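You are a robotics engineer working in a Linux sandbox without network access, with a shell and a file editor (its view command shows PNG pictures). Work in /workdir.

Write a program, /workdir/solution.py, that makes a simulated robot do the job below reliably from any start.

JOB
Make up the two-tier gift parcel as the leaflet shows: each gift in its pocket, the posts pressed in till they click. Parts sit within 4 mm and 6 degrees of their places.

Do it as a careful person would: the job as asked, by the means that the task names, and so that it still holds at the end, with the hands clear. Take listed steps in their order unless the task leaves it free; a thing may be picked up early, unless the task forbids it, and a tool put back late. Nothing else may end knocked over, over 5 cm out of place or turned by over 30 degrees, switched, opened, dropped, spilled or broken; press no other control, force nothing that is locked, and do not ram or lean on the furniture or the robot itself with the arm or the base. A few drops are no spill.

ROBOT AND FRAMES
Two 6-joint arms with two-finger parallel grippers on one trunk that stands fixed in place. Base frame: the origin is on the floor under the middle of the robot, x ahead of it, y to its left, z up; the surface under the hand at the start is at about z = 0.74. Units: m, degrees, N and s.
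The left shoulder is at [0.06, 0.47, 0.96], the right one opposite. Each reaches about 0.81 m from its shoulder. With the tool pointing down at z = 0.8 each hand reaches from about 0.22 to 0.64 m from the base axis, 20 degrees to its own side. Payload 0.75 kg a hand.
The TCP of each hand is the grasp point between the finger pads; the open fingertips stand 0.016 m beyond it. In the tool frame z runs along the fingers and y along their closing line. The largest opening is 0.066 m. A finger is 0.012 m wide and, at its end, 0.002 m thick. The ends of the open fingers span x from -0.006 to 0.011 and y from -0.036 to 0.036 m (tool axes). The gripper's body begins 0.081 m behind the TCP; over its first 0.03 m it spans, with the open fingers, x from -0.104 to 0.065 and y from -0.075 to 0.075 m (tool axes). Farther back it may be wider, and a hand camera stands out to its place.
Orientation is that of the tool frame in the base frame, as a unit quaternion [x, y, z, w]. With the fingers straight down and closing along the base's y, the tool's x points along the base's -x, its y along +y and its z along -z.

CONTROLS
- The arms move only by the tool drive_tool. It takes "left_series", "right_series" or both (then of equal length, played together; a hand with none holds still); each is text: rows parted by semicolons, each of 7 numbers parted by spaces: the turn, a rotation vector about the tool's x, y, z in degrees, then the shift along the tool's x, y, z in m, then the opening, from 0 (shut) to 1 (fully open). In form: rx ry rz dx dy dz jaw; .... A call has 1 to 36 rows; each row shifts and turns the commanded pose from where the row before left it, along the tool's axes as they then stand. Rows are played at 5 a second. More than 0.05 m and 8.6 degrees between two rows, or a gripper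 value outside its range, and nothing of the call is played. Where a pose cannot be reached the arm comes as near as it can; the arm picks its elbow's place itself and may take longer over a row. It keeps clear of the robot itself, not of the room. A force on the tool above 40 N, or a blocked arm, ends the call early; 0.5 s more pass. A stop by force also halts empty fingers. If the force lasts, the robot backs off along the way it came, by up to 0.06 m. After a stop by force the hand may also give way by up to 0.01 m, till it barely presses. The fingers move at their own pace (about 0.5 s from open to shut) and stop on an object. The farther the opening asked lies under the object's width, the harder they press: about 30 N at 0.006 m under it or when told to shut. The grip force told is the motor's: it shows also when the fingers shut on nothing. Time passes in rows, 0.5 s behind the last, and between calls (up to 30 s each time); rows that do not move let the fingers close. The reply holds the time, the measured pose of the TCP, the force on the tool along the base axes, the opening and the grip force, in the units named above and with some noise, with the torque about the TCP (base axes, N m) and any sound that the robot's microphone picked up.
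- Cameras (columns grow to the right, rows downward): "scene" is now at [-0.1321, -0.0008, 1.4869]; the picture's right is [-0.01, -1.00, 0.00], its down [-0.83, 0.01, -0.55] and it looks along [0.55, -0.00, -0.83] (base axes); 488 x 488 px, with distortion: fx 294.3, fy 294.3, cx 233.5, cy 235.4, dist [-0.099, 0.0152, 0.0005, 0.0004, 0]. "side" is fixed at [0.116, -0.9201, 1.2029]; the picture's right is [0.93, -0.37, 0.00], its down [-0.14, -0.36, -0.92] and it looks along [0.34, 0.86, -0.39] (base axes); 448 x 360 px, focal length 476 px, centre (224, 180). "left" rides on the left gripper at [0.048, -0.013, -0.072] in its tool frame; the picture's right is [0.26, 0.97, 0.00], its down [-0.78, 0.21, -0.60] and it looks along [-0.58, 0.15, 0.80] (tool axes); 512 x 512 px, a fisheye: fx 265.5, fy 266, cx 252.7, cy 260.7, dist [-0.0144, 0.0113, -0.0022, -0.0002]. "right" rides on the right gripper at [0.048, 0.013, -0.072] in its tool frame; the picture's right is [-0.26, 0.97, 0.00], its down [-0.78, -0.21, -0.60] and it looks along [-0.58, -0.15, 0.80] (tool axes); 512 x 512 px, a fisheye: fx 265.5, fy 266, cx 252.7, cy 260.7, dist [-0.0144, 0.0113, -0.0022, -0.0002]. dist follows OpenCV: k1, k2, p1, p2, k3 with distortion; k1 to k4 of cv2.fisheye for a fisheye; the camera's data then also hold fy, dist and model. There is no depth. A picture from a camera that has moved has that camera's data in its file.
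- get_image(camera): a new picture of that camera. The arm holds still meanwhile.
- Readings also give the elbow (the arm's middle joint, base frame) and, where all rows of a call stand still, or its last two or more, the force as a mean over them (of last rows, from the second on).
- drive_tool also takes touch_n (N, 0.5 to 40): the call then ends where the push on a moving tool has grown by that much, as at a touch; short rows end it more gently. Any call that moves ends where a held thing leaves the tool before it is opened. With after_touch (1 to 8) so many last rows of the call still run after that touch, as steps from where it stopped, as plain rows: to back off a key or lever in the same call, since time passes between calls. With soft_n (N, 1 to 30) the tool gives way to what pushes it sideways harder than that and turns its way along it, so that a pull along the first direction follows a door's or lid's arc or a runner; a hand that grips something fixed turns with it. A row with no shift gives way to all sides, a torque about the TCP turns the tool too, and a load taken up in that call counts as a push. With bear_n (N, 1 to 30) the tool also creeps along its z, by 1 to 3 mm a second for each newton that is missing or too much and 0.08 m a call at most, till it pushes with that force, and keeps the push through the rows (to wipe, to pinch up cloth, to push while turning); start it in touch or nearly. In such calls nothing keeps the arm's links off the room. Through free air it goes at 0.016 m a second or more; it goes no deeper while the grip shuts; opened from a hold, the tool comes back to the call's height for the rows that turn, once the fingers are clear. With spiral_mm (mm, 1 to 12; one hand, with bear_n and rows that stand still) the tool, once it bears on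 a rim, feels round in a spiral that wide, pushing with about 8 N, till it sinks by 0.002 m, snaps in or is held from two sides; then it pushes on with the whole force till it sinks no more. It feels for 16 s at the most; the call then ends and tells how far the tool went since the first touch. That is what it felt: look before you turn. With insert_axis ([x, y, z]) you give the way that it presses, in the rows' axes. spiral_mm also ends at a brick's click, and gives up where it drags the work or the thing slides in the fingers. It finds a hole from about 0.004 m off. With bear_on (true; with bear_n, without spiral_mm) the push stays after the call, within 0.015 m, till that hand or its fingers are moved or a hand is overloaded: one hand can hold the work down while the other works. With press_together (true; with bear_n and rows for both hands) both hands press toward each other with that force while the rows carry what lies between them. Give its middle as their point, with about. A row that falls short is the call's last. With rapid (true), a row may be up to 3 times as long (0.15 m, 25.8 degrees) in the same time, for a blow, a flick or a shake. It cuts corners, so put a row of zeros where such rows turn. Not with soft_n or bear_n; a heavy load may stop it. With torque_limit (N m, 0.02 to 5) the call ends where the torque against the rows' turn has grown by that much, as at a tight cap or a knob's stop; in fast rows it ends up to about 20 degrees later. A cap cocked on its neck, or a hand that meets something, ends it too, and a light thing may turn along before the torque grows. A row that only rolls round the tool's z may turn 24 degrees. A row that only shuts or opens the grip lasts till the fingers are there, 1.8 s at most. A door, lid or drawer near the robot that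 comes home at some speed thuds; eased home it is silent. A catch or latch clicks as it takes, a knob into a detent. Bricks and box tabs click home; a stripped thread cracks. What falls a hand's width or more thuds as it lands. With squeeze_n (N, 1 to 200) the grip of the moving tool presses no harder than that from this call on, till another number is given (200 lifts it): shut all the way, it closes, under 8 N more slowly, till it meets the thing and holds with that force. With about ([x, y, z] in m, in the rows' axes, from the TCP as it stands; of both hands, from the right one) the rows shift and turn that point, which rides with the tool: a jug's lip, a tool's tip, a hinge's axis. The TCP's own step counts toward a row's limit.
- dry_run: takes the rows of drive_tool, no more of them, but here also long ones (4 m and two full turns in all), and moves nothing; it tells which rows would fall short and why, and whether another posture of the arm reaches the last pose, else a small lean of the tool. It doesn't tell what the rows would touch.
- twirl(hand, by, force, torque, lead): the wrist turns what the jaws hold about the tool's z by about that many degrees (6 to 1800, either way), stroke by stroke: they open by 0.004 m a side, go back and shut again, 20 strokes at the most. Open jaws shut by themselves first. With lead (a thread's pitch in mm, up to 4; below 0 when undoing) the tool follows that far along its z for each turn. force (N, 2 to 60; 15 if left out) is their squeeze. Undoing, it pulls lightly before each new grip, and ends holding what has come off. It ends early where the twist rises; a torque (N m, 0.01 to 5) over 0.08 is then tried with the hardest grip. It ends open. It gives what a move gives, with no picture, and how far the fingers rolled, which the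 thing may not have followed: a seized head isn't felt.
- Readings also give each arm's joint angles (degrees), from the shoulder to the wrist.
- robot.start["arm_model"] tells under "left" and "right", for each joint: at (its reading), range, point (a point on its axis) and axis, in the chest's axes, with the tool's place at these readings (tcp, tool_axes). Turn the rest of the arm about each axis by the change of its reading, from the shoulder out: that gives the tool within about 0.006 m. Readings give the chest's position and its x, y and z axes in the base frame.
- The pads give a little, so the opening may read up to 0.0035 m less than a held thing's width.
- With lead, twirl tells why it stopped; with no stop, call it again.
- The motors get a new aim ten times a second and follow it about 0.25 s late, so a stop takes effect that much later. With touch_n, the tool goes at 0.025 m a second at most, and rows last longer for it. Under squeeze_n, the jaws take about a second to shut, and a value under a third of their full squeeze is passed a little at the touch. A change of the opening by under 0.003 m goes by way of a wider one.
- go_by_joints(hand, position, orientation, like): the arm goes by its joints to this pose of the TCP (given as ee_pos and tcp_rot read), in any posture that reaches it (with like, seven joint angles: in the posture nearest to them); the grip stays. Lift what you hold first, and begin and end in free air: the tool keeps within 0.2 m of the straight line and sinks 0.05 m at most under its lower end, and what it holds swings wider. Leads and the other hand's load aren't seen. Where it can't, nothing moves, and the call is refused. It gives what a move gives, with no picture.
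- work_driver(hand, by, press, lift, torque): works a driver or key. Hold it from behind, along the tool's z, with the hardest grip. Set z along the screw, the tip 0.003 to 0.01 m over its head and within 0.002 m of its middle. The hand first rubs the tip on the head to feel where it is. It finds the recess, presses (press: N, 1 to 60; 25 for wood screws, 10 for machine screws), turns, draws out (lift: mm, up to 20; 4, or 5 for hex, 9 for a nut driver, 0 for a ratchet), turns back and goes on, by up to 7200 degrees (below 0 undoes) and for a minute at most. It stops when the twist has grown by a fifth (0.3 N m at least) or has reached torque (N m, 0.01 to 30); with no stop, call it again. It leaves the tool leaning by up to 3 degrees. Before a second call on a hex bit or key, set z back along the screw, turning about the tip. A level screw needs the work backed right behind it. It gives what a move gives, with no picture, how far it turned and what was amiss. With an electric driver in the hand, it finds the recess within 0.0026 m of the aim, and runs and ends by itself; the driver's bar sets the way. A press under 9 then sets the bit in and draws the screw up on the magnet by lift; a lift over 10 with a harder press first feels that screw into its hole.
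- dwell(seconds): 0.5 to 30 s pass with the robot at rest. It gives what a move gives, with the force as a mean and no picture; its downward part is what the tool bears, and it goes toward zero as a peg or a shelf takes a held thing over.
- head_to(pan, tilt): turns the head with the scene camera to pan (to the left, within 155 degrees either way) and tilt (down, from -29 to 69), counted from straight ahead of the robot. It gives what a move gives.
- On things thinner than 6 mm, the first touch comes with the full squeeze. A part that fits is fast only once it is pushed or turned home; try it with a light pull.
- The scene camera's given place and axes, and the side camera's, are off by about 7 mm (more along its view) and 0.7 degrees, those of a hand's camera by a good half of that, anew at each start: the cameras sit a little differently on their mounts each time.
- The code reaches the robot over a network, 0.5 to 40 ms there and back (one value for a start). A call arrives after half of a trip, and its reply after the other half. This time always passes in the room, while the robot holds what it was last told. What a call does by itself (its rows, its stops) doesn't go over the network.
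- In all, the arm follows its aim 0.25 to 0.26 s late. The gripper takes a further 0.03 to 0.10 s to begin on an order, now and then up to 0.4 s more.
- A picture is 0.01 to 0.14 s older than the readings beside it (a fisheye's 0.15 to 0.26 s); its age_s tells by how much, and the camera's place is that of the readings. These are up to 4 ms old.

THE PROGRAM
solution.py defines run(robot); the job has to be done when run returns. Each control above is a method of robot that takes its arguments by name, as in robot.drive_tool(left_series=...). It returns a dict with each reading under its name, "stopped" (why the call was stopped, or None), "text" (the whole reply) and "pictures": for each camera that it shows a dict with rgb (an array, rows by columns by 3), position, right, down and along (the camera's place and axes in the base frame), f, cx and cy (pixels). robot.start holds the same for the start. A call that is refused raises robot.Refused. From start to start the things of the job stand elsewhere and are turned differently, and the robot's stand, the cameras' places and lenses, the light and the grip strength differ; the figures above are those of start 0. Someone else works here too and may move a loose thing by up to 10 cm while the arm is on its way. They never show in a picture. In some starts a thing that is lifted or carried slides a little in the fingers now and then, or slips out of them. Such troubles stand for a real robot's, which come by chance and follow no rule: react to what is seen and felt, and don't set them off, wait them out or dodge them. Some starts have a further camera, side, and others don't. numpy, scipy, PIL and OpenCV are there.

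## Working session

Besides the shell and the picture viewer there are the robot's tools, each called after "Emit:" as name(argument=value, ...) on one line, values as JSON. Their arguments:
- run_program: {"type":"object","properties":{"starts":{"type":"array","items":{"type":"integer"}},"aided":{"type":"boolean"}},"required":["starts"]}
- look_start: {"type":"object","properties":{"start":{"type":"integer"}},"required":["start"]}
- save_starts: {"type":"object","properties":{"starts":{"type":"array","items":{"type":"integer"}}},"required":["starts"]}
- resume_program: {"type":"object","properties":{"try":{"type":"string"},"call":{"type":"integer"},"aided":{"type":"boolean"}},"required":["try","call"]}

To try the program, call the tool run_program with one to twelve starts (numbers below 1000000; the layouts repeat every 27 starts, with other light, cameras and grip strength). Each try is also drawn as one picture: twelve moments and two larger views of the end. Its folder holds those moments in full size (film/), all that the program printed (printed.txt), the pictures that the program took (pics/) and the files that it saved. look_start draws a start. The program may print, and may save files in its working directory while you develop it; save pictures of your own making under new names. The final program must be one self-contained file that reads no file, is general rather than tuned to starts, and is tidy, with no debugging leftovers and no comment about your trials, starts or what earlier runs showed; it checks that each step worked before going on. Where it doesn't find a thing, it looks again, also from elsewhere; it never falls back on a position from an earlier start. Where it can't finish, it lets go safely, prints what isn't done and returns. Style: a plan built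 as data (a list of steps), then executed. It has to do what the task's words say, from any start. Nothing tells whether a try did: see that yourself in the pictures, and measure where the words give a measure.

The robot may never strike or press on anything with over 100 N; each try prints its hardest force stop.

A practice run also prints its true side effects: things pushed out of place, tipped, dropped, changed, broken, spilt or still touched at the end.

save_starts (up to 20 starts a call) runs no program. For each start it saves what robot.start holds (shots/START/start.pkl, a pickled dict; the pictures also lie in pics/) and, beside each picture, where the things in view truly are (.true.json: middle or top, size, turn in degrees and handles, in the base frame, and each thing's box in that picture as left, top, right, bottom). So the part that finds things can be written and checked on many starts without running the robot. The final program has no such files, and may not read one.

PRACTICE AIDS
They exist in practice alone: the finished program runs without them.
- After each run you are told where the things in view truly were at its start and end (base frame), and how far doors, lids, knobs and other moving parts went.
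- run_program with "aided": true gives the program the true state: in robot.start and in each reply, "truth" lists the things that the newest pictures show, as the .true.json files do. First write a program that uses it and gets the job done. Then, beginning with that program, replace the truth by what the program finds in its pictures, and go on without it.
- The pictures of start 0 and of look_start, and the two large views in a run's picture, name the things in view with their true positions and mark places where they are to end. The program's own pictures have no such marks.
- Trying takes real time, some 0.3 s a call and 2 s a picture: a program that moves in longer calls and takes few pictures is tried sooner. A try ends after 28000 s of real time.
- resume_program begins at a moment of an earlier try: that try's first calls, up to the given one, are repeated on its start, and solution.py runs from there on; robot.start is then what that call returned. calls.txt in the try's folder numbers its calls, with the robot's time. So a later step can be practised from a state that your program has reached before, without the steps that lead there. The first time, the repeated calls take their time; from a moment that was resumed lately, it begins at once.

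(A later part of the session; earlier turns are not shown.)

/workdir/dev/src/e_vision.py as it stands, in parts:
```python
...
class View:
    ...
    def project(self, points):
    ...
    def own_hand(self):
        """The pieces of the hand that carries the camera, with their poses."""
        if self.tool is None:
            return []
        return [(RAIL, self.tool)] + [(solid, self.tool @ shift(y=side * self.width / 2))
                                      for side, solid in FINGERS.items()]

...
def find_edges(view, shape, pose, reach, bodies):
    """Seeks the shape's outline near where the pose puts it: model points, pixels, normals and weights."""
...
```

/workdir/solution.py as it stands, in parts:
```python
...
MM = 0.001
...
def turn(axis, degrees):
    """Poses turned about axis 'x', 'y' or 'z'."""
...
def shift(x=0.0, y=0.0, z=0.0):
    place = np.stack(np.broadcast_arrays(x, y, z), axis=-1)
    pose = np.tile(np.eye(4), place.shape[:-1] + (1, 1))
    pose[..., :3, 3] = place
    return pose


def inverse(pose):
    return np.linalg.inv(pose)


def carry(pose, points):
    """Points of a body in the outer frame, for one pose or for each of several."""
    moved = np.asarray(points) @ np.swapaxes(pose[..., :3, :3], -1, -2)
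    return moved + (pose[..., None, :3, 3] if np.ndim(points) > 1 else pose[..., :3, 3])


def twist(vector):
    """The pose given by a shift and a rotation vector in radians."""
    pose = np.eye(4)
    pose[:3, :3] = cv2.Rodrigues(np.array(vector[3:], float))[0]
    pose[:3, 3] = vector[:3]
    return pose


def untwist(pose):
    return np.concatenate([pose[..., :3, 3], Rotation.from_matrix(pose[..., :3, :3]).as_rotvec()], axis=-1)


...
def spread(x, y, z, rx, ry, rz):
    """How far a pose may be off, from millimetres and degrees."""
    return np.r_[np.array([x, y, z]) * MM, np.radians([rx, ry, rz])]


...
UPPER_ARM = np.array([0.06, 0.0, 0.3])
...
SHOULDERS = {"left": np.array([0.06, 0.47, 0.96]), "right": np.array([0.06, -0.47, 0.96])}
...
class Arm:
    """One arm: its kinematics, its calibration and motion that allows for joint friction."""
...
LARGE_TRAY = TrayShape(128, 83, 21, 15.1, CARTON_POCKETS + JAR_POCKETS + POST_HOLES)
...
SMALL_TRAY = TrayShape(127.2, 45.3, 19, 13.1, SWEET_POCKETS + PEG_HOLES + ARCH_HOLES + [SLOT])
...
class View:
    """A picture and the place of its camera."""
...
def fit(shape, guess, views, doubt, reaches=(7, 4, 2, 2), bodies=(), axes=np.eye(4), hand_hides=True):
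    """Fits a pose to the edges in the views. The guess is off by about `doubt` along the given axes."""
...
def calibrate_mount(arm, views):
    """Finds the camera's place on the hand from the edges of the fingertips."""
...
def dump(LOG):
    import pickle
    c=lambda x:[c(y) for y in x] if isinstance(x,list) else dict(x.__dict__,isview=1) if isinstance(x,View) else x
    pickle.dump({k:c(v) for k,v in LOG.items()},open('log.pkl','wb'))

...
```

Emit:
run_program(starts=[27,29,39,40,46,50,52,53], aided=true)

```text
start 27: the program ran to its end; ended at 154 s after 75 calls; force stops 0; side effects: none; picture: runs/013_start27/film.png
truly, at the start (base frame, m): large rattan tray middle [0.446, -0.026, 0.756], turned -170.0 degrees; tea carton middle [0.454, 0.386, 0.786], turned -160.0 degrees; coffee carton middle [0.624, 0.412, 0.786], turned -115.0 degrees; date carton middle [0.643, 0.003, 0.778], turned 113.0 degrees; small jam jar middle [0.323, 0.382, 0.776], turned -34.0 degrees; small honey jar middle [0.541, 0.338, 0.776], turned -92.0 degrees; small jam jar middle [0.304, 0.18, 0.772], turned -174.0 degrees; small honey jar middle [0.657, 0.321, 0.773], turned -38.0 degrees; small rattan tray middle [0.359, -0.36, 0.764], turned -100.0 degrees; sweet carton middle [0.583, 0.133, 0.754], turned -103.0 degrees; sweet carton middle [0.609, 0.501, 0.767], turned -110.0 degrees; sweet carton middle [0.348, 0.482, 0.754], turned 101.0 degrees; sweet carton middle [0.395, 0.246, 0.775], turned -91.0 degrees; sweet carton middle [0.525, 0.141, 0.767], turned 171.0 degrees; greeting sign middle [0.501, -0.399, 0.771], turned -86.0 degrees; rattan arch middle [0.589, -0.298, 0.8], turned -86.0 degrees
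truly, at the end (base frame, m): large rattan tray middle [0.446, -0.026, 0.756], turned -170.0 degrees; tea carton middle [0.454, 0.386, 0.786], turned -160.0 degrees; coffee carton middle [0.624, 0.412, 0.786], turned -115.0 degrees; date carton middle [0.643, 0.003, 0.778], turned 113.0 degrees; small jam jar middle [0.323, 0.382, 0.776], turned -34.0 degrees; small honey jar middle [0.541, 0.338, 0.776], turned -92.0 degrees; small jam jar middle [0.304, 0.18, 0.772], turned -174.0 degrees; small honey jar middle [0.657, 0.321, 0.773], turned -38.0 degrees; small rattan tray middle [0.359, -0.36, 0.764], turned -100.0 degrees; sweet carton middle [0.583, 0.133, 0.754], turned -103.0 degrees; sweet carton middle [0.609, 0.501, 0.767], turned -110.0 degrees; sweet carton middle [0.348, 0.482, 0.754], turned 101.0 degrees; sweet carton middle [0.395, 0.246, 0.775], turned -91.0 degrees; sweet carton middle [0.525, 0.141, 0.767], turned 171.0 degrees; greeting sign middle [0.501, -0.399, 0.771], turned -86.0 degrees; rattan arch middle [0.589, -0.298, 0.8], turned -86.0 degrees

start 29: the program ran to its end; ended at 151 s after 75 calls; force stops 0; side effects: none; picture: runs/013_start29/film.png
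truly, at the start (base frame, m): large rattan tray middle [0.488, -0.112, 0.756], turned -161.0 degrees; tea carton middle [0.421, 0.089, 0.786], turned -76.0 degrees; coffee carton middle [0.367, 0.426, 0.778], turned 1.0 degrees; date carton middle [0.359, 0.183, 0.786], turned -144.0 degrees; small jam jar middle [0.442, 0.181, 0.776], turned -74.0 degrees; small honey jar middle [0.567, 0.394, 0.762], turned 7.0 degrees; small jam jar middle [0.492, 0.381, 0.768], turned 53.0 degrees; small honey jar middle [0.601, 0.085, 0.776], turned -88.0 degrees; small rattan tray middle [0.394, -0.455, 0.764], turned 88.0 degrees; sweet carton middle [0.511, 0.193, 0.775], turned -33.0 degrees; sweet carton middle [0.428, 0.306, 0.775], turned -48.0 degrees; sweet carton middle [0.485, 0.255, 0.775], turned -79.0 degrees; sweet carton middle [0.583, 0.155, 0.775], turned -74.0 degrees; sweet carton middle [0.675, 0.063, 0.767], turned -123.0 degrees; greeting sign middle [0.507, -0.495, 0.771], turned -90.0 degrees; rattan arch middle [0.602, -0.4, 0.8], turned -90.0 degrees
truly, at the end (base frame, m): large rattan tray middle [0.488, -0.112, 0.756], turned -161.0 degrees; tea carton middle [0.421, 0.089, 0.786], turned -76.0 degrees; coffee carton middle [0.367, 0.426, 0.778], turned 1.0 degrees; date carton middle [0.359, 0.183, 0.786], turned -144.0 degrees; small jam jar middle [0.442, 0.181, 0.776], turned -74.0 degrees; small honey jar middle [0.567, 0.394, 0.762], turned 7.0 degrees; small jam jar middle [0.492, 0.381, 0.768], turned 53.0 degrees; small honey jar middle [0.601, 0.085, 0.776], turned -88.0 degrees; small rattan tray middle [0.394, -0.455, 0.764], turned 88.0 degrees; sweet carton middle [0.511, 0.193, 0.775], turned -33.0 degrees; sweet carton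 middle [0.428, 0.306, 0.775], turned -48.0 degrees; sweet carton middle [0.485, 0.255, 0.775], turned -79.0 degrees; sweet carton middle [0.583, 0.155, 0.775], turned -74.0 degrees; sweet carton middle [0.675, 0.063, 0.767], turned -123.0 degrees; greeting sign middle [0.507, -0.495, 0.771], turned -90.0 degrees; rattan arch middle [0.602, -0.4, 0.8], turned -90.0 degrees

start 39: the program ran to its end; ended at 147 s after 73 calls; force stops 0; side effects: none; picture: runs/013_start39/film.png
truly, at the start (base frame, m): large rattan tray middle [0.549, 0.094, 0.756], turned 170.0 degrees; tea carton middle [0.471, 0.262, 0.786], turned -162.0 degrees; coffee carton middle [0.564, 0.338, 0.786], turned 158.0 degrees; date carton middle [0.685, 0.254, 0.786], turned -177.0 degrees; small jam jar middle [0.398, 0.425, 0.776], turned -163.0 degrees; small honey jar middle [0.669, 0.553, 0.768], turned -58.0 degrees; small jam jar middle [0.349, 0.103, 0.768], turned -176.0 degrees; small honey jar middle [0.591, 0.427, 0.776], turned 33.0 degrees; small rattan tray middle [0.435, -0.227, 0.764], turned -111.0 degrees; sweet carton middle [0.451, 0.538, 0.767], turned -113.0 degrees; sweet carton middle [0.559, 0.568, 0.767], turned 164.0 degrees; sweet carton middle [0.725, 0.417, 0.767], turned -131.0 degrees; sweet carton middle [0.358, 0.026, 0.767], turned -12.0 degrees; sweet carton middle [0.393, 0.531, 0.767], turned -56.0 degrees; greeting sign middle [0.557, -0.345, 0.771], turned -90.0 degrees; rattan arch middle [0.652, -0.25, 0.8], turned -90.0 degrees
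truly, at the end (base frame, m): large rattan tray middle [0.549, 0.094, 0.756], turned 170.0 degrees; tea carton middle [0.471, 0.262, 0.786], turned -162.0 degrees; coffee carton middle [0.564, 0.338, 0.786], turned 158.0 degrees; date carton middle [0.685, 0.254, 0.786], turned -177.0 degrees; small jam jar middle [0.398, 0.425, 0.776], turned -163.0 degrees; small honey jar middle [0.669, 0.553, 0.768], turned -58.0 degrees; small jam jar middle [0.349, 0.103, 0.768], turned -176.0 degrees; small honey jar middle [0.591, 0.427, 0.776], turned 33.0 degrees; small rattan tray middle [0.435, -0.227, 0.764], turned -111.0 degrees; sweet carton middle [0.451, 0.538, 0.767], turned -113.0 degrees; sweet carton middle [0.559, 0.568, 0.767], turned 164.0 degrees; sweet carton middle [0.725, 0.417, 0.767], turned -131.0 degrees; sweet carton middle [0.358, 0.026, 0.767], turned -12.0 degrees; sweet carton middle [0.393, 0.531, 0.767], turned -56.0 degrees; greeting sign middle [0.557, -0.345, 0.771], turned -90.0 degrees; rattan arch middle [0.652, -0.25, 0.8], turned -90.0 degrees

start 40: the program ran to its end; ended at 146 s after 74 calls; force stops 0; side effects: none; picture: runs/013_start40/film.png
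truly, at the start (base frame, m): large rattan tray middle [0.463, 0.031, 0.756], turned 169.0 degrees; tea carton middle [0.654, 0.293, 0.784], turned -151.0 degrees; coffee carton middle [0.71, 0.353, 0.757], turned -117.0 degrees; date carton middle [0.562, 0.252, 0.786], turned 116.0 degrees; small jam jar middle [0.37, 0.455, 0.772], turned 141.0 degrees; small honey jar middle [0.486, 0.233, 0.776], turned 115.0 degrees; small jam jar middle [0.587, 0.493, 0.768], turned -137.0 degrees; small honey jar middle [0.354, 0.273, 0.776], turned 175.0 degrees; small rattan tray middle [0.379, -0.389, 0.764], turned 74.0 degrees; sweet carton middle [0.541, 0.338, 0.775], turned 146.0 degrees; sweet carton middle [0.474, 0.307, 0.775], turned 27.0 degrees; sweet carton middle [0.378, 0.353, 0.775], turned -73.0 degrees; sweet carton middle [0.584, 0.388, 0.775], turned 156.0 degrees; sweet carton middle [0.487, 0.487, 0.754], turned 2.0 degrees; greeting sign middle [0.506, -0.387, 0.771], turned -91.0 degrees; rattan arch middle [0.603, -0.294, 0.8], turned -91.0 degrees
truly, at the end (base frame, m): large rattan tray middle [0.463, 0.031, 0.756], turned 169.0 degrees; tea carton middle [0.654, 0.293, 0.784], turned -151.0 degrees; coffee carton middle [0.71, 0.353, 0.757], turned -117.0 degrees; date carton middle [0.562, 0.252, 0.786], turned 116.0 degrees; small jam jar middle [0.37, 0.455, 0.772], turned 141.0 degrees; small honey jar middle [0.486, 0.233, 0.776], turned 115.0 degrees; small jam jar middle [0.587, 0.493, 0.768], turned -137.0 degrees; small honey jar middle [0.354, 0.273, 0.776], turned 175.0 degrees; small rattan tray middle [0.379, -0.389, 0.764], turned 74.0 degrees; sweet carton middle [0.541, 0.338, 0.775], turned 146.0 degrees; sweet carton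 middle [0.474, 0.307, 0.775], turned 27.0 degrees; sweet carton middle [0.378, 0.353, 0.775], turned -73.0 degrees; sweet carton middle [0.584, 0.388, 0.775], turned 156.0 degrees; sweet carton middle [0.487, 0.487, 0.754], turned 2.0 degrees; greeting sign middle [0.506, -0.387, 0.771], turned -91.0 degrees; rattan arch middle [0.603, -0.294, 0.8], turned -91.0 degrees

start 46: the program ran to its end; ended at 143 s after 74 calls; force stops 0; side effects: none; picture: runs/013_start46/film.png
truly, at the start (base frame, m): large rattan tray middle [0.494, 0.0, 0.756], turned -94.0 degrees; tea carton middle [0.613, 0.461, 0.782], turned 78.0 degrees; coffee carton middle [0.335, 0.128, 0.778], turned -139.0 degrees; date carton middle [0.475, 0.525, 0.778], turned 41.0 degrees; small jam jar middle [0.493, 0.326, 0.776], turned 8.0 degrees; small honey jar middle [0.56, 0.296, 0.776], turned 71.0 degrees; small jam jar middle [0.339, 0.493, 0.768], turned 32.0 degrees; small honey jar middle [0.768, 0.389, 0.768], turned 9.0 degrees; small rattan tray middle [0.387, -0.3, 0.764], turned -90.0 degrees; sweet carton middle [0.434, 0.285, 0.775], turned -22.0 degrees; sweet carton middle [0.332, 0.065, 0.767], turned 180.0 degrees; sweet carton middle [0.625, 0.29, 0.775], turned 82.0 degrees; sweet carton middle [0.34, -0.099, 0.767], turned -81.0 degrees; sweet carton middle [0.647, 0.09, 0.767], turned -48.0 degrees; greeting sign middle [0.507, -0.395, 0.771], turned -90.0 degrees; rattan arch middle [0.602, -0.3, 0.8], turned -90.0 degrees
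truly, at the end (base frame, m): large rattan tray middle [0.494, 0.0, 0.756], turned -94.0 degrees; tea carton middle [0.613, 0.461, 0.782], turned 78.0 degrees; coffee carton middle [0.335, 0.128, 0.778], turned -139.0 degrees; date carton middle [0.475, 0.525, 0.778], turned 41.0 degrees; small jam jar middle [0.493, 0.326, 0.776], turned 8.0 degrees; small honey jar middle [0.56, 0.296, 0.776], turned 71.0 degrees; small jam jar middle [0.339, 0.493, 0.768], turned 32.0 degrees; small honey jar middle [0.768, 0.389, 0.768], turned 9.0 degrees; small rattan tray middle [0.387, -0.3, 0.764], turned -90.0 degrees; sweet carton middle [0.434, 0.285, 0.775], turned -22.0 degrees; sweet carton middle [0.332, 0.065, 0.767], turned 180.0 degrees; sweet carton middle [0.625, 0.29, 0.775], turned 82.0 degrees; sweet carton middle [0.34, -0.099, 0.767], turned -81.0 degrees; sweet carton middle [0.647, 0.09, 0.767], turned -48.0 degrees; greeting sign middle [0.507, -0.395, 0.771], turned -90.0 degrees; rattan arch middle [0.602, -0.3, 0.8], turned -90.0 degrees

start 50: the program ran to its end; ended at 140 s after 74 calls; force stops 0; side effects: none; picture: runs/013_start50/film.png
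truly, at the start (base frame, m): large rattan tray middle [0.514, -0.004, 0.756], turned 1.0 degrees; tea carton middle [0.441, 0.364, 0.786], turned 168.0 degrees; coffee carton middle [0.319, 0.063, 0.757], turned 1.0 degrees; date carton middle [0.375, 0.278, 0.786], turned -31.0 degrees; small jam jar middle [0.307, 0.348, 0.773], turned -16.0 degrees; small honey jar middle [0.554, 0.176, 0.776], turned 129.0 degrees; small jam jar middle [0.756, 0.321, 0.768], turned -20.0 degrees; small honey jar middle [0.564, 0.372, 0.776], turned 92.0 degrees; small rattan tray middle [0.387, -0.35, 0.764], turned -90.0 degrees; sweet carton middle [0.441, 0.478, 0.767], turned -51.0 degrees; sweet carton middle [0.768, 0.386, 0.767], turned -40.0 degrees; sweet carton middle [0.401, 0.186, 0.775], turned 70.0 degrees; sweet carton middle [0.351, 0.473, 0.767], turned -177.0 degrees; sweet carton middle [0.636, 0.164, 0.775], turned -96.0 degrees; greeting sign middle [0.507, -0.445, 0.771], turned -90.0 degrees; rattan arch middle [0.602, -0.35, 0.8], turned -90.0 degrees
truly, at the end (base frame, m): large rattan tray middle [0.514, -0.004, 0.756], turned 1.0 degrees; tea carton middle [0.441, 0.364, 0.786], turned 168.0 degrees; coffee carton middle [0.319, 0.063, 0.757], turned 1.0 degrees; date carton middle [0.375, 0.278, 0.786], turned -31.0 degrees; small jam jar middle [0.307, 0.348, 0.773], turned -16.0 degrees; small honey jar middle [0.554, 0.176, 0.776], turned 129.0 degrees; small jam jar middle [0.756, 0.321, 0.768], turned -20.0 degrees; small honey jar middle [0.564, 0.372, 0.776], turned 92.0 degrees; small rattan tray middle [0.387, -0.35, 0.764], turned -90.0 degrees; sweet carton middle [0.441, 0.478, 0.767], turned -51.0 degrees; sweet carton middle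 [0.768, 0.386, 0.767], turned -40.0 degrees; sweet carton middle [0.401, 0.186, 0.775], turned 70.0 degrees; sweet carton middle [0.351, 0.473, 0.767], turned -177.0 degrees; sweet carton middle [0.636, 0.164, 0.775], turned -96.0 degrees; greeting sign middle [0.507, -0.445, 0.771], turned -90.0 degrees; rattan arch middle [0.602, -0.35, 0.8], turned -90.0 degrees

start 52: the program ran to its end; ended at 150 s after 75 calls; force stops 0; side effects: none; picture: runs/013_start52/film.png
truly, at the start (base frame, m): large rattan tray middle [0.424, -0.104, 0.756], turned 15.0 degrees; tea carton middle [0.537, 0.102, 0.786], turned -93.0 degrees; coffee carton middle [0.621, 0.3, 0.782], turned -155.0 degrees; date carton middle [0.632, 0.4, 0.778], turned -18.0 degrees; small jam jar middle [0.285, 0.384, 0.768], turned -94.0 degrees; small honey jar middle [0.574, 0.198, 0.776], turned -147.0 degrees; small jam jar middle [0.332, 0.28, 0.776], turned 5.0 degrees; small honey jar middle [0.461, 0.235, 0.776], turned 69.0 degrees; small rattan tray middle [0.337, -0.4, 0.764], turned -90.0 degrees; sweet carton middle [0.279, 0.051, 0.767], turned 95.0 degrees; sweet carton middle [0.416, 0.159, 0.775], turned 8.0 degrees; sweet carton middle [0.555, 0.373, 0.767], turned 83.0 degrees; sweet carton middle [0.642, 0.124, 0.754], turned 178.0 degrees; sweet carton middle [0.649, 0.208, 0.767], turned -90.0 degrees; greeting sign middle [0.457, -0.495, 0.771], turned -90.0 degrees; rattan arch middle [0.552, -0.4, 0.8], turned -90.0 degrees
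truly, at the end (base frame, m): large rattan tray middle [0.424, -0.104, 0.756], turned 15.0 degrees; tea carton middle [0.537, 0.102, 0.786], turned -93.0 degrees; coffee carton middle [0.621, 0.3, 0.782], turned -155.0 degrees; date carton middle [0.632, 0.4, 0.778], turned -18.0 degrees; small jam jar middle [0.285, 0.384, 0.768], turned -94.0 degrees; small honey jar middle [0.574, 0.198, 0.776], turned -147.0 degrees; small jam jar middle [0.332, 0.28, 0.776], turned 5.0 degrees; small honey jar middle [0.461, 0.235, 0.776], turned 69.0 degrees; small rattan tray middle [0.337, -0.4, 0.764], turned -90.0 degrees; sweet carton middle [0.279, 0.051, 0.767], turned 95.0 degrees; sweet carton middle [0.416, 0.159, 0.775], turned 8.0 degrees; sweet carton middle [0.555, 0.373, 0.767], turned 83.0 degrees; sweet carton middle [0.642, 0.124, 0.754], turned 178.0 degrees; sweet carton middle [0.649, 0.208, 0.767], turned -90.0 degrees; greeting sign middle [0.457, -0.495, 0.771], turned -90.0 degrees; rattan arch middle [0.552, -0.4, 0.8], turned -90.0 degrees

start 53: the program ran to its end; ended at 144 s after 74 calls; force stops 0; side effects: none; picture: runs/013_start53/film.png
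truly, at the start (base frame, m): large rattan tray middle [0.481, -0.085, 0.756], turned -96.0 degrees; tea carton middle [0.653, 0.311, 0.757], turned -71.0 degrees; coffee carton middle [0.315, -0.063, 0.778], turned -39.0 degrees; date carton middle [0.651, 0.18, 0.778], turned -11.0 degrees; small jam jar middle [0.542, 0.199, 0.776], turned -43.0 degrees; small honey jar middle [0.29, 0.356, 0.772], turned -64.0 degrees; small jam jar middle [0.392, 0.293, 0.776], turned -90.0 degrees; small honey jar middle [0.44, 0.411, 0.768], turned 41.0 degrees; small rattan tray middle [0.35, -0.465, 0.764], turned 83.0 degrees; sweet carton middle [0.426, 0.142, 0.775], turned 24.0 degrees; sweet carton middle [0.473, 0.237, 0.775], turned 150.0 degrees; sweet carton middle [0.489, 0.372, 0.754], turned 176.0 degrees; sweet carton middle [0.285, 0.088, 0.775], turned 136.0 degrees; sweet carton middle [0.321, 0.16, 0.775], turned 177.0 degrees; greeting sign middle [0.461, -0.494, 0.771], turned -89.0 degrees; rattan arch middle [0.554, -0.397, 0.8], turned -89.0 degrees
truly, at the end (base frame, m): large rattan tray middle [0.481, -0.085, 0.756], turned -96.0 degrees; tea carton middle [0.653, 0.311, 0.757], turned -71.0 degrees; coffee carton middle [0.315, -0.063, 0.778], turned -39.0 degrees; date carton middle [0.651, 0.18, 0.778], turned -11.0 degrees; small jam jar middle [0.542, 0.199, 0.776], turned -43.0 degrees; small honey jar middle [0.29, 0.356, 0.772], turned -64.0 degrees; small jam jar middle [0.392, 0.293, 0.776], turned -90.0 degrees; small honey jar middle [0.44, 0.411, 0.768], turned 41.0 degrees; small rattan tray middle [0.35, -0.465, 0.764], turned 83.0 degrees; sweet carton middle [0.426, 0.142, 0.775], turned 24.0 degrees; sweet carton middle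 [0.473, 0.237, 0.775], turned 150.0 degrees; sweet carton middle [0.489, 0.372, 0.754], turned 176.0 degrees; sweet carton middle [0.285, 0.088, 0.775], turned 136.0 degrees; sweet carton middle [0.321, 0.16, 0.775], turned 177.0 degrees; greeting sign middle [0.461, -0.494, 0.771], turned -89.0 degrees; rattan arch middle [0.554, -0.397, 0.8], turned -89.0 degrees
```

```bash
cd /workdir; cat runs/013_start39/out.txt; for s in 27 29 40 46 50 52 53; do tail -5 runs/013_start$s/out.txt | cut -c1-150; done
```

```text
spot [0.54 0.08 0.76] 169.22094521516118 318 374
spot [ 0.42 -0.24  0.77] -111.3125828576131 167 202
right 157 [32.92 16.76 89.29 -0.   73.95  0.  ] 229 256
right 157 [ -34.61  -13.56  135.57   50.53   77.51 -158.59] 157 198
right 157 [ 91.36 -10.01 139.61 -56.42  67.07  70.36] 210 256
right 157 [ 32.92 -30.45 133.23  -0.    47.23 -60.  ] 268 284
right 65 [49.05 28.18 65.54 -0.   56.29  0.  ] 368 376
right 65 [ 78.65  23.48  88.15 -55.66  55.93 127.96] 334 356
right 65 [  19.44   23.48   88.15   55.66   55.93 -127.96] 340 366
right 65 [ 49.05   4.54 108.73   0.    21.73 -60.  ] 352 365
right 65 [ 67.68  50.22  41.17 -35.04  71.73  91.67] 276 291
right 65 [ 30.42  50.22  41.17  35.04  71.73 -91.67] 355 378
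mount [ 6.7   2.43 -3.32 -0.03  0.25 -0.52] 68 68
left 96 [-38.72  30.88  61.09  -0.    73.03   0.  ] 315 334
left 96 [-38.72 -16.77 132.2   -0.    19.58 -60.  ] 353 369
left 96 [  0.24   7.02 112.92 -59.02  58.58 141.69] 336 354
left 96 [ -77.69    7.02  112.92   59.02   58.58 -141.69] 344 359
left 96 [-38.72  -1.07  98.93   0.    52.13  60.  ] 360 372
left 96 [-16.8   42.16  40.35 -28.71  93.14  82.55] 351 374
left 96 [-60.65  42.16  40.35  28.71  93.14 -82.55] 370 379
left 96 [-38.72  12.08  98.9   -0.    39.02 -60.  ] 357 376
mount [ 3.34 -1.56 -3.16  0.14 -0.09  0.48] 68 68
cal [-0.22  0.34  0.18  2.61  0.09 -0.73  0.07  0.2   0.29  0.7  -1.96 -1.76  8.82 14.78 -1.44  1.24 15.38 12.37 -2.14  1.19] rms 2.0557052535177838 sd [0.03 0.07 0.07 0.02 0.03 0.06 0.03 0.07 0.07 0.02 0.04 0.06 0.27 0.28 0.44 0.06 0.33 0.34 0.33 0.07]
[549.86  99.06 759.56] 170.45716653098765
[ 438.21 -222.69  764.86] -110.12724445044041
[([0.549, 0.094, 0.756], 170.0), ([0.435, -0.227, 0.764], -111.0)]
147.2 3.783659396
cal [ 0.31 -0.38  0.09 -2.34 -3.3  -0.6  -1.53 -0.61  0.27  3.35 -0.79  1.18  4.17 -3.29  0.9  -0.3   2.04 -2.41  2.28 -0.41] rms 2.337962706104037 sd
[455.29 -29.19 761.9 ] -170.8395407034354
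[ 363.31 -360.66  769.28] -100.20876324990252
[([0.446, -0.026, 0.756], -170.0), ([0.359, -0.36, 0.764], -100.0)]
153.8 3.779846194
cal [ -1.19   0.21  -0.71   0.02  -1.32   0.26  -1.03  -0.21   0.13  -0.65   2.78  -0.78  -6.63 -12.92   3.55  -1.68 -18.21 -12.15   2.91  -1.88] rms 
[ 487.03 -122.7   764.55] -162.62950993288297
[ 386.61 -462.65  769.91] 86.49597423302346
[([0.488, -0.112, 0.756], -161.0), ([0.394, -0.455, 0.764], 88.0)]
150.8 3.856911028
cal [-0.28  0.33  0.14  0.06 -0.99 -1.5  -1.81 -0.46  0.7   3.69  1.2  -3.47 -0.81 -2.82 -0.64 -1.09 -9.09  0.13 -0.84 -0.46] rms 1.9081407057696296 s
[463.31  28.64 760.36] 168.318706290158
[ 373.51 -390.55  766.16] 73.58368620724421
[([0.463, 0.031, 0.756], 169.0), ([0.379, -0.389, 0.764], 74.0)]
146.1 3.768646246
cal [ 0.38 -0.1  -0.16 -0.95 -0.71  4.66  0.08  0.1  -0.82 -0.41 -0.16  2.19 -8.75 -5.71  3.24 -0.35 -5.74 -6.76  4.19 -0.64] rms 1.764055650950691 sd
[498.87  -0.95 764.24] -94.21242590471475
[ 392.6  -300.96  771.19] -90.50016169230527
[([0.494, 0.0, 0.756], -94.0), ([0.387, -0.3, 0.764], -90.0)]
143.2 3.523881423
cal [-0.08  0.87 -0.4   4.48  2.01  0.8  -1.08  0.42 -0.56  4.23 -0.59  0.85 -4.82 15.63 -3.4   0.45 -2.67  7.29 -6.74  0.56] rms 3.4835050281734654 s
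[518.81   8.26 757.6 ] 1.8706973961851527
[ 393.99 -345.79  760.26] -89.3214038580865
[([0.514, -0.004, 0.756], 1.0), ([0.387, -0.35, 0.764], -90.0)]
140.1 3.512565986
cal [  0.46  -0.33  -0.09  -2.49  -1.55   3.49   0.05  -0.05   0.15  -2.09  -0.34   1.01  -6.95 -11.1    2.28  -0.23 -12.12  -9.19   1.19  -0.  ] rms 
[ 427.7  -108.38  763.28] 14.797637575879019
[ 338.58 -404.05  768.19] -90.33941352757273
[([0.424, -0.104, 0.756], 15.0), ([0.337, -0.4, 0.764], -90.0)]
149.5 3.743239387
cal [-0.96  0.32 -0.41  4.16 -0.43 -2.06  0.01 -0.19 -0.05  1.77 -2.38 -0.61  6.92  6.02  1.51  0.57 13.86  1.14  1.89  0.46] rms 1.6413318595197925 s
[487.88 -79.13 762.51] -95.11012942661601
[ 360.53 -460.16  768.89] 83.30527254605337
[([0.481, -0.085, 0.756], -96.0), ([0.35, -0.465, 0.764], 83.0)]
143.6 3.723491559
```

```bash
cd /workdir; cat > dev/off.py <<'EOF'
import sys,pickle,time,glob
sys.path.insert(0,'/workdir')
import importlib,os
exec(open(os.environ.get('SOL','/workdir/solution.py')).read())
np.set_printoptions(precision=2,suppress=True,linewidth=220)
def mkview(d):
    v=View.__new__(View); v.__dict__.update(d); v.maps={}; return v
def load(run):
    L=pickle.load(open(f'/workdir/runs/{run}/log.pkl','rb'))
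    c=lambda x:[c(y) for y in x] if isinstance(x,list) else mkview(x) if isinstance(x,dict) and 'isview' in x else x
    return {k:c(v) for k,v in L.items()}
def mkarms(L):
    A=[]
    for s,c in zip(SHOULDERS,L['cal']):
        a=Arm.__new__(Arm); a.side=s; a.shoulder=SHOULDERS[s]; a.offsets,a.mount,a.told_mount=c[:3]; A.append(a)
    return A
EOF
cat > dev/u1.py <<'EOF'
from off import *
out={}
for r in sorted(glob.glob('/workdir/runs/013_*')):
    r=r.split('/')[-1]; L=load(r); A=mkarms(L)
    tr=[[t for t in L['truth'] if t['name'].startswith(n)][0] for n in('large','small rattan')]
    for a in A:
        f=calibrate_mount(a,L[a.side]); D=[]
        for v in L[a.side]+L['s'+a.side]:
            for k,sh in enumerate((LARGE_TRAY,SMALL_TRAY)):
                g=fit(sh,L['trays'][k],[v],spread(30,30,30,8,8,8),(6,4,2,2))
                if g.matched>120 and g.quality>.6: D.append((v.joints,k,inverse(v.pose)@g.pose,g.information))
        out[r,a.side]=dict(D=D,mount=a.mount,told=a.told_mount,finfo=f.information,W=[shift(*t['centre'][:2],z)@turn('z',t['yaw']) for t,z in zip(tr,(.761,.767))])
pickle.dump(out,open('/workdir/tmp/cal.pkl','wb'))
EOF
cat > dev/u2.py <<'EOF'
from off import *
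C=pickle.load(open('/workdir/tmp/cal.pkl','rb'))
def chain(sh,q,geo):
    T=shift(*sh)@twist(np.r_[geo[:3]*MM,np.radians(geo[3:5]),0])@turn('z',q[:,0]); F=[T]
    T=T@turn('y',q[:,1]); F.append(T)
    T=T@shift(*UPPER_ARM+[0,0,geo[5]*MM])@turn('y',q[:,2]); F.append(T)
    T=T@shift(z=.3+geo[6]*MM)@turn('z',q[:,3]); F.append(T)
    T=T@turn('y',q[:,4]); F.append(T)
    T=T@turn('z',q[:,5]); F.append(T)
    return F,T@shift(z=.2+geo[7]*MM)
def grav(sh,q):
    F,T=chain(sh,q,np.zeros(8)); O=[f[:,:3,3] for f in F]; A=[f[:,:3,k] for f,k in zip(F,(2,1,1,2,1,2))]
    ms=[(2,0.8,(O[1]+O[2])/2),(3,0.7,(O[2]+O[3])/2),(5,0.15,O[3]+T[:,:3,2]*0.05),(6,0.6,carry(T,np.array([-0.01,0,-0.09])))]
    return np.array([sum((np.cross(c-O[j],[0,0,-9.81*m])*A[j]).sum(1) for n,m,c in ms if j<n) for j in range(6)]).T
SD=dict(off=np.r_[1,1,1,3,3,3.],W=np.tile([.0003,.0003,.003,1e-5,1e-5,.005],2),M=np.r_[.003,.003,.003,.01,.01,.01],g=np.ones(6),b=np.ones(6),gain=np.ones(6)*.02,base=np.r_[5,5,5,.5,.5],link=np.r_[3,3,3.],ecc=np.ones(12))
def solve(key,use):
    c=C[key]; q,k,seen,info=map(np.array,zip(*c['D'])); sh=SHOULDERS[key[1]]; G=grav(sh,q)
    w=np.array([np.linalg.cholesky(inverse(inverse(i)+np.diag(spread(.25,.25,.25,.05,.05,.05)**2))).T for i in info])
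    names=['off','W']+use; idx=np.cumsum([0]+[len(SD[n]) for n in names])
    def un(x):
        p={n:0*s for n,s in SD.items()}; p.update({n:x[i:j]*SD[n] for n,i,j in zip(names,idx,idx[1:])}); return p
    def f(x,raw=False):
        p=un(x); r=np.radians(q)
        T=chain(sh,q+p['off']+p['g']*G+p['b']*np.tanh(G/.05)+p['gain']*q+p['ecc'][:6]*np.sin(r)+p['ecc'][6:]*np.cos(r),np.r_[p['base'],p['link']])[1]@twist(p['M'])@c['mount']@seen
        W=np.array([c['W'][i]@twist(p['W'][6*i:6*i+6]) for i in(0,1)])[k]
        e=np.c_[T[:,:3,3]-W[:,:3,3],untwist(T@inverse(W))[:,3:]]
        if raw: return e*[1000,1000,1000,57,57,57]
        return np.r_[(w@e[...,None]).ravel(),x]
    s=least_squares(f,np.zeros(idx[-1])); return un(s.x),np.sqrt((s.fun[:len(q)*6]**2).mean()),f(s.x,True)
if __name__=='__main__':
  for use in([],['M'],['M','g'],['M','b'],['M','gain'],['M','base'],['M','link'],['M','ecc'],['M','g','b'],['M','g','b','base','link']):
    print(use,np.array([solve(k,use)[1] for k in C]))
  for k in C:
    p,r,e=solve(k,['M','g','b']); print(k,len(e),p['M']*[1000,1000,1000,57,57,57],p['g'],p['b'],p['W'][[2,8]]*1000)
EOF
cd dev; python3 u1.py; python3 u2.py
```

```text
[] [2.85 2.58 2.91 3.39 2.37 2.28 1.59 2.35 1.64 2.47 2.32 5.6  2.65 2.06 1.82 2.95]
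['M'] [2.17 2.43 2.06 2.58 2.09 1.59 1.07 1.78 1.32 1.81 2.3  1.48 1.88 1.02 1.49 2.91]
['M', 'g'] [1.99 2.31 1.85 2.41 1.96 1.48 0.96 1.68 1.18 1.77 2.15 1.3  1.76 0.95 1.39 2.76]
['M', 'b'] [2.14 2.34 2.01 2.44 2.06 1.54 1.   1.72 1.27 1.81 2.2  1.47 1.88 1.01 1.44 2.87]
['M', 'gain'] [1.59 2.27 1.75 2.48 1.95 1.5  0.9  1.56 1.09 1.78 1.85 1.25 1.64 1.   1.43 2.54]
['M', 'base'] [1.05 0.89 1.58 1.36 1.62 1.15 0.97 1.21 0.96 0.68 1.71 0.87 0.93 0.75 1.26 1.1 ]
['M', 'link'] [1.98 2.37 1.79 2.54 2.02 1.58 1.05 1.72 1.24 1.78 2.24 1.43 1.67 1.   1.48 2.76]
['M', 'ecc'] [1.5  2.2  1.72 2.48 1.86 1.33 0.79 1.52 1.05 1.76 1.75 1.25 1.54 0.97 1.42 2.37]
['M', 'g', 'b'] [1.92 2.26 1.82 2.39 1.95 1.48 0.91 1.65 1.16 1.76 2.05 1.28 1.69 0.92 1.39 2.71]
['M', 'g', 'b', 'base', 'link'] [0.94 0.76 1.47 1.25 1.55 1.08 0.86 1.03 0.89 0.62 1.59 0.82 0.88 0.71 1.22 0.99]
('013_start27', 'left') 14 [ 1.09  1.53 -5.47  0.24 -0.23 -0.02] [ 0.    0.06  0.08  0.41 -0.53  0.  ] [ 0.   -0.51  0.13 -0.14  0.08 -0.07] [5.31 3.4 ]
('013_start27', 'right') 17 [-0.29  0.01 -2.86 -0.12 -0.01  0.04] [-0.    0.05 -0.02  0.17 -0.04 -0.02] [ 0.   -0.63  0.26 -0.1  -0.01 -0.44] [5.83 6.26]
('013_start29', 'left') 17 [ 0.85 -0.88 -5.63  0.07 -0.06 -0.  ] [ 0.    0.05  0.3  -0.02 -0.57 -0.06] [-0.   -0.41 -0.51  0.07  0.1  -0.1 ] [8.88 8.31]
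('013_start29', 'right') 21 [-0.32 -0.97  6.38 -0.4  -0.07 -0.03] [-0.   -0.02 -0.12  0.72  0.96 -0.02] [-0.    0.23 -0.05  0.06  0.07 -0.14] [-4.23 -4.84]
('013_start39', 'left') 18 [ 0.03 -1.09  0.83 -0.27 -0.03 -0.03] [ 0.   -0.04  0.26  0.19  0.12  0.02] [ 0.    0.37 -0.39 -0.03 -0.07  0.06] [-2.8  -2.19]
('013_start39', 'right') 18 [ 1.79  0.97 -3.66  0.07  0.02 -0.06] [ 0.    0.01 -0.08 -0.31 -0.42 -0.09] [ 0.   -0.03  0.33 -0.07  0.01  0.04] [1.99 2.29]
('013_start40', 'left') 13 [ 0.73 -0.02 -0.99 -0.05  0.07 -0.07] [-0.   -0.   -0.05  0.29 -0.17 -0.02] [ 0.    0.06  0.15 -0.05  0.06 -0.01] [0.95 0.89]
('013_start40', 'right') 17 [ 0.4   0.53  0.39 -0.16 -0.24 -0.13] [ 0.   -0.02  0.08 -0.07 -0.44 -0.04] [ 0.    0.07  0.09  0.04  0.08 -0.12] [-3.14 -1.78]
('013_start46', 'left') 20 [ 0.23 -0.76 -3.82 -0.04 -0.02  0.15] [ 0.    0.04 -0.14 -0.39 -0.12 -0.01] [ 0.   -0.12  0.24  0.04  0.07 -0.05] [4.3  5.15]
('013_start46', 'right') 18 [ 1.64 -1.02 -0.33 -0.21  0.05  0.06] [-0.    0.02 -0.19  0.39  0.42  0.11] [-0.   -0.16 -0.03 -0.1  -0.05  0.02] [4.35 4.28]
('013_start50', 'left') 15 [ 0.35 -0.46  3.12 -0.14  0.06  0.01] [-0.   -0.02 -0.13  0.6   0.89  0.04] [-0.    0.55 -0.27 -0.09 -0.19 -0.21] [-3.9  -3.88]
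('013_start50', 'right') 18 [  3.89   2.8  -10.95   0.13  -0.11   0.04] [-0.   -0.   -0.02 -0.65 -0.6   0.09] [-0.    0.11  0.06  0.06  0.05  0.04] [0.48 1.78]
('013_start52', 'left') 15 [ 0.73  0.6  -2.9   0.16  0.16  0.13] [ 0.    0.03  0.08  0.33 -0.42  0.02] [-0.   -0.53  0.08 -0.12  0.1   0.05] [4.95 3.89]
('013_start52', 'right') 18 [ 0.73  0.18  1.26 -0.08  0.08  0.04] [-0.   -0.01  0.1   0.25  0.35 -0.04] [ 0.    0.01 -0.1   0.04 -0.03 -0.14] [-0.32 -1.13]
('013_start53', 'left') 15 [-0.16  1.36  1.36  0.08  0.04 -0.07] [-0.    0.   -0.14  0.28  0.27 -0.03] [-0.    0.16  0.02 -0.01  0.01 -0.13] [-0.04 -1.39]
('013_start53', 'right') 19 [-0.58  0.01 -4.54 -0.01 -0.11 -0.02] [-0.    0.06  0.58  0.5  -0.89  0.05] [ 0.   -0.62 -0.62  0.08  0.18 -0.64] [7.25 7.12]
```

```bash
cd /workdir/dev; cat > u3.py <<'EOF'
from u2 import *
for k in C:
    p,r,e=solve(k,['M','base']); print(k,len(e),'%.2f'%r,p['M']*[1000,1000,1000,57,57,57],p['base'],p['W'][[2,8]]*1000,e.std(0))
for k in (('013_start50','left'),('013_start39','left')):
    p,r,e=solve(k,['M','base']); print(np.c_[e,[d[0] for d in C[k]['D']],[d[1] for d in C[k]['D']]])
for r in ('013_start50','013_start39','013_start29'):
    L=load(r); A=mkarms(L)
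    for a in A:
        E=[]
        for v in L[a.side][-6:]:
            g=fit(LARGE_TRAY,L['trays'][0],[v],spread(30,30,30,8,8,8),(6,4,2,2)); E.append((v,g.pose,find_edges(v,LARGE_TRAY,g.pose,2,v.own_hand())))
        f0,c0,b0=v.focal.copy(),v.centre.copy(),v.bend.copy()
        def f(x):
            o=[]
            for i,(v,T,(P,u,n,w)) in enumerate(E):
                v.focal=f0+x[:2]; v.centre=c0+x[2:4]; v.bend=b0+[x[4]*.01,0,0,0]
                o.append(((v.project(carry(T@twist(x[5+6*i:11+6*i]*.001),P))-u)*n).sum(1)*w)
            return np.concatenate(o)
        s=least_squares(f,np.zeros(41),loss='cauchy',f_scale=.3); print(r,a.side,f0,c0,s.x[:5],np.median(abs(f(0*s.x))),np.median(abs(s.fun)))
EOF
python3 u3.py
```

```text
('013_start27', 'left') 14 1.05 [-0.09  0.96 -2.09  0.11 -0.15 -0.02] [-11.83   1.69  -0.57  -0.12   0.36] [ 0.71 -0.5 ] [0.44 0.87 0.75 0.15 0.17 0.09]
('013_start27', 'right') 17 0.89 [-0.73  0.88 -0.26  0.02 -0.13  0.04] [-2.87 -4.86 -1.21  0.3   0.57] [ 0.5  -0.07] [0.78 2.19 0.77 0.11 0.2  0.22]
('013_start29', 'left') 17 1.58 [ 0.75 -0.6  -2.78  0.1  -0.03  0.  ] [-6.16  3.75 -2.91  0.02  0.19] [0.54 0.51] [0.94 3.79 2.07 0.36 1.06 0.22]
('013_start29', 'right') 21 1.36 [ 1.61 -0.65  0.51 -0.29 -0.07 -0.03] [10.48  0.82  0.15 -0.14  0.59] [-0.07  0.02] [0.91 1.62 1.16 0.17 0.22 0.09]
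('013_start39', 'left') 18 1.62 [ 0.57 -0.69 -1.32 -0.12 -0.08 -0.03] [ 3.61 -2.24 -0.01  0.31 -0.22] [ 0.42 -0.41] [0.53 1.69 1.04 0.18 0.29 0.14]
('013_start39', 'right') 18 1.15 [ 1.26  0.95 -0.39  0.01 -0.02 -0.06] [-4.   -0.81  0.78  0.02 -0.46] [-0.37  0.09] [0.79 1.06 0.77 0.34 0.25 0.25]
('013_start40', 'left') 13 0.97 [ 0.53  0.08 -0.6  -0.01  0.08 -0.07] [-1.63 -0.49  0.16  0.24  0.1 ] [ 0.46 -0.51] [0.49 1.35 0.82 0.06 0.5  0.12]
('013_start40', 'right') 17 1.21 [ 0.28  0.56 -0.47 -0.07 -0.12 -0.13] [ 6.8  -4.28  0.75  0.38  0.01] [-0.03 -0.24] [1.02 2.33 0.99 0.25 0.17 0.29]
('013_start46', 'left') 20 0.96 [ 0.18 -0.61 -1.65 -0.    0.04  0.14] [-2.45  3.11 -1.82 -0.15 -0.29] [0.28 0.38] [0.6  3.53 2.15 0.31 0.3  0.13]
('013_start46', 'right') 18 0.68 [ 1.41 -0.91 -0.57 -0.12 -0.07  0.06] [-2.7   2.2  -1.43  0.07  0.73] [0.24 0.28] [0.53 1.22 0.55 0.07 0.24 0.07]
('013_start50', 'left') 15 1.71 [ 1.04 -0.3  -1.66 -0.04 -0.2   0.01] [ 6.29 -4.1  -0.14  0.55  0.21] [ 0.05 -0.  ] [1.17 2.95 1.75 0.12 0.88 0.17]
('013_start50', 'right') 18 0.87 [ 3.24  2.51 -8.05  0.08  0.01  0.04] [-0.83 -2.32 -0.    0.16 -0.55] [-0.53  0.53] [0.47 1.11 0.73 0.16 0.21 0.28]
('013_start52', 'left') 15 0.93 [ 0.44 -0.14 -0.68  0.02  0.18  0.13] [-4.7   3.35 -1.16 -0.2   0.4 ] [0.26 0.15] [0.36 0.85 0.8  0.18 0.58 0.11]
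('013_start52', 'right') 18 0.75 [ 1.3   0.07 -0.32 -0.11  0.05  0.04] [ 1.07  1.99 -0.46 -0.21  0.18] [0.16 0.  ] [0.19 0.7  0.36 0.15 0.2  0.09]
('013_start53', 'left') 15 1.26 [-0.15  1.33 -0.43  0.06  0.05 -0.07] [-3.24 -3.93 -0.81  0.14  0.35] [ 0.42 -0.13] [0.77 7.91 2.76 0.11 0.84 0.1 ]
('013_start53', 'right') 19 1.10 [-0.84  1.05 -1.32  0.03 -0.13 -0.03] [-9.87 -1.84 -0.79 -0.11  0.58] [-0.13  0.42] [0.4  1.19 0.66 0.13 0.33 0.08]
[[   0.08   -0.37   -0.45   -0.29   -0.05    0.06  -45.63   14.48   87.07   -0.63   48.16    0.67    0.  ]
 [   0.02   -0.12    0.69   -0.08   -0.08   -0.17  -45.87   47.32   31.98    0.03   86.05  -60.35    0.  ]
 [   0.04   -0.13    0.73    0.02    0.21   -0.04  -11.57   13.37  103.18  -57.99   56.58  136.15    0.  ]
 [   0.06   -0.78   -0.24   -0.2    -0.07    0.01  -80.21   13.69  103.85   58.46   56.25 -137.06    0.  ]
 [   0.62    0.5    -0.57   -0.02   -0.1     0.21  -45.79   -8.14  123.04   -0.25   19.32  -59.53    0.  ]
 [   0.33   -0.37   -0.51   -0.05   -0.15   -0.01  -73.59   25.45   70.39   37.28   73.62  -42.08    0.  ]
 [  -0.33    0.63    0.41   -0.01    0.01    0.12  -17.94   25.4    69.3   -37.57   74.59   42.27    0.  ]
 [   0.86   -0.07    0.02   -0.04    0.06   -0.29  -45.6    50.64   35.17   -0.32   79.55   60.48    0.  ]
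 [  -2.64   -9.26   -5.4    -0.09    2.14   -0.19  -45.6    50.64   35.17   -0.32   79.55   60.48    1.  ]
 [  -0.24    0.37    0.3    -0.1    -0.1     0.08  -59.53   11.73   90.71   -5.01   57.88   -0.23    0.  ]
 [   3.29   -8.08   -4.78    0.12   -2.62    0.43  -59.53   11.73   90.71   -5.01   57.88   -0.23    1.  ]
 [  -0.3     0.33   -0.49   -0.28    0.01    0.01  -40.38   31.42   66.7    -4.92   50.22   -0.29    0.  ]
 [   0.72   -0.53   -0.89    0.12   -0.21    0.07  -20.31   22.46   77.95   -4.28   53.72   -1.27    0.  ]
 [   0.66   -0.27   -0.24   -0.1    -0.29    0.17  -30.49    6.38   96.21   -4.84   61.38   -0.48    0.  ]
 [  -0.79   -0.36   -1.23    0.03   -0.05    0.12  -46.33   -6.8   110.07   -4.53   70.47   -1.36    0.  ]]
[[   0.17   -0.2    -0.05   -0.18    0.05   -0.11  -38.63   31.71   59.54   -0.43   73.57    0.24    0.  ]
 [  -0.24   -2.52   -2.19   -0.24   -0.15   -0.2   -38.63   31.71   59.54   -0.43   73.57    0.24    1.  ]
 [  -1.2    -2.31   -0.38   -0.19   -0.1    -0.3   -39.05  -17.54  132.06    0.28   19.63  -60.51    0.  ]
 [   0.24    0.04   -0.24    0.09   -0.04    0.09   -0.24    6.83  112.37  -58.31   58.72  141.13    0.  ]
 [  -0.41    0.73   -0.24    0.1    -0.01    0.11  -77.63    6.95  113.15   58.89   58.25 -141.68    0.  ]
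 [  -0.02   -0.41   -0.65   -0.19   -0.02   -0.    -38.78   -1.48   98.51   -0.46   52.2    60.34    0.  ]
 [   0.29   -5.02   -2.78   -0.41    0.15   -0.39  -38.78   -1.48   98.51   -0.46   52.2    60.34    1.  ]
 [  -0.04    0.57    0.22   -0.11    0.06    0.    -17.07   42.38   39.99  -28.33   93.5    82.55    0.  ]
 [  -0.28    3.55    1.56   -0.36   -0.77   -0.03  -17.07   42.38   39.99  -28.33   93.5    82.55    1.  ]
 [   0.69    0.08   -0.14    0.14   -0.09    0.07  -60.52   42.26   40.21   28.47   93.29  -82.58    0.  ]
 [   0.19    0.7     0.14    0.      0.      0.04  -38.79   12.1    98.73    0.18   39.08  -59.96    0.  ]
 [   0.05    0.57    0.15    0.2    -0.02    0.11  -59.73   12.47   90.04   -2.9    60.02    1.      0.  ]
 [   1.11   -1.26   -1.05    0.11    0.69   -0.11  -59.73   12.47   90.04   -2.9    60.02    1.      1.  ]
 [  -0.16    0.06    1.63    0.24    0.56    0.19  -40.86   32.11   66.18   -2.62   51.54    0.58    0.  ]
 [   0.95   -1.03   -0.97   -0.1     0.02    0.04  -40.86   32.11   66.18   -2.62   51.54    0.58    1.  ]
 [   0.62   -0.2    -0.99   -0.1    -0.13   -0.02  -20.12   22.51   78.69   -2.87   54.99    0.91    0.  ]
 [   0.62   -0.34   -0.46   -0.14   -0.1     0.02  -30.63    6.78   96.14   -2.54   63.05    0.29    0.  ]
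 [   0.06   -0.24    0.05   -0.12   -0.06   -0.    -45.84   -6.39  109.6    -2.86   72.72    1.01    0.  ]]
013_start50 left [265.5 266. ] [252.7 260.7] [-0.93 -2.14 -2.37  8.08  0.49] 0.24999999999999625 0.216797535082913
013_start50 right [265.5 266. ] [252.7 260.7] [ 0.46 -3.87 -0.76 13.59  1.55] 0.17857143282891155 0.14646531701449417
013_start39 left [265.5 266. ] [252.7 260.7] [ 1.41 -0.69 -1.45  8.19  0.68] 0.138888895511627 0.125773252479264
013_start39 right [265.5 266. ] [252.7 260.7] [ 0.18 -5.03  0.35 16.1   1.44] 0.20833332836627028 0.14834411076526802
013_start29 left [265.5 266. ] [252.7 260.7] [-1.03 -0.15 -0.02  0.12 -0.26] 0.09615384787321103 0.09390549601927871
013_start29 right [265.5 266. ] [252.7 260.7] [ 0.45  0.8  -0.73  3.21 -0.13] 0.09375000000000713 0.09095812085270952
```

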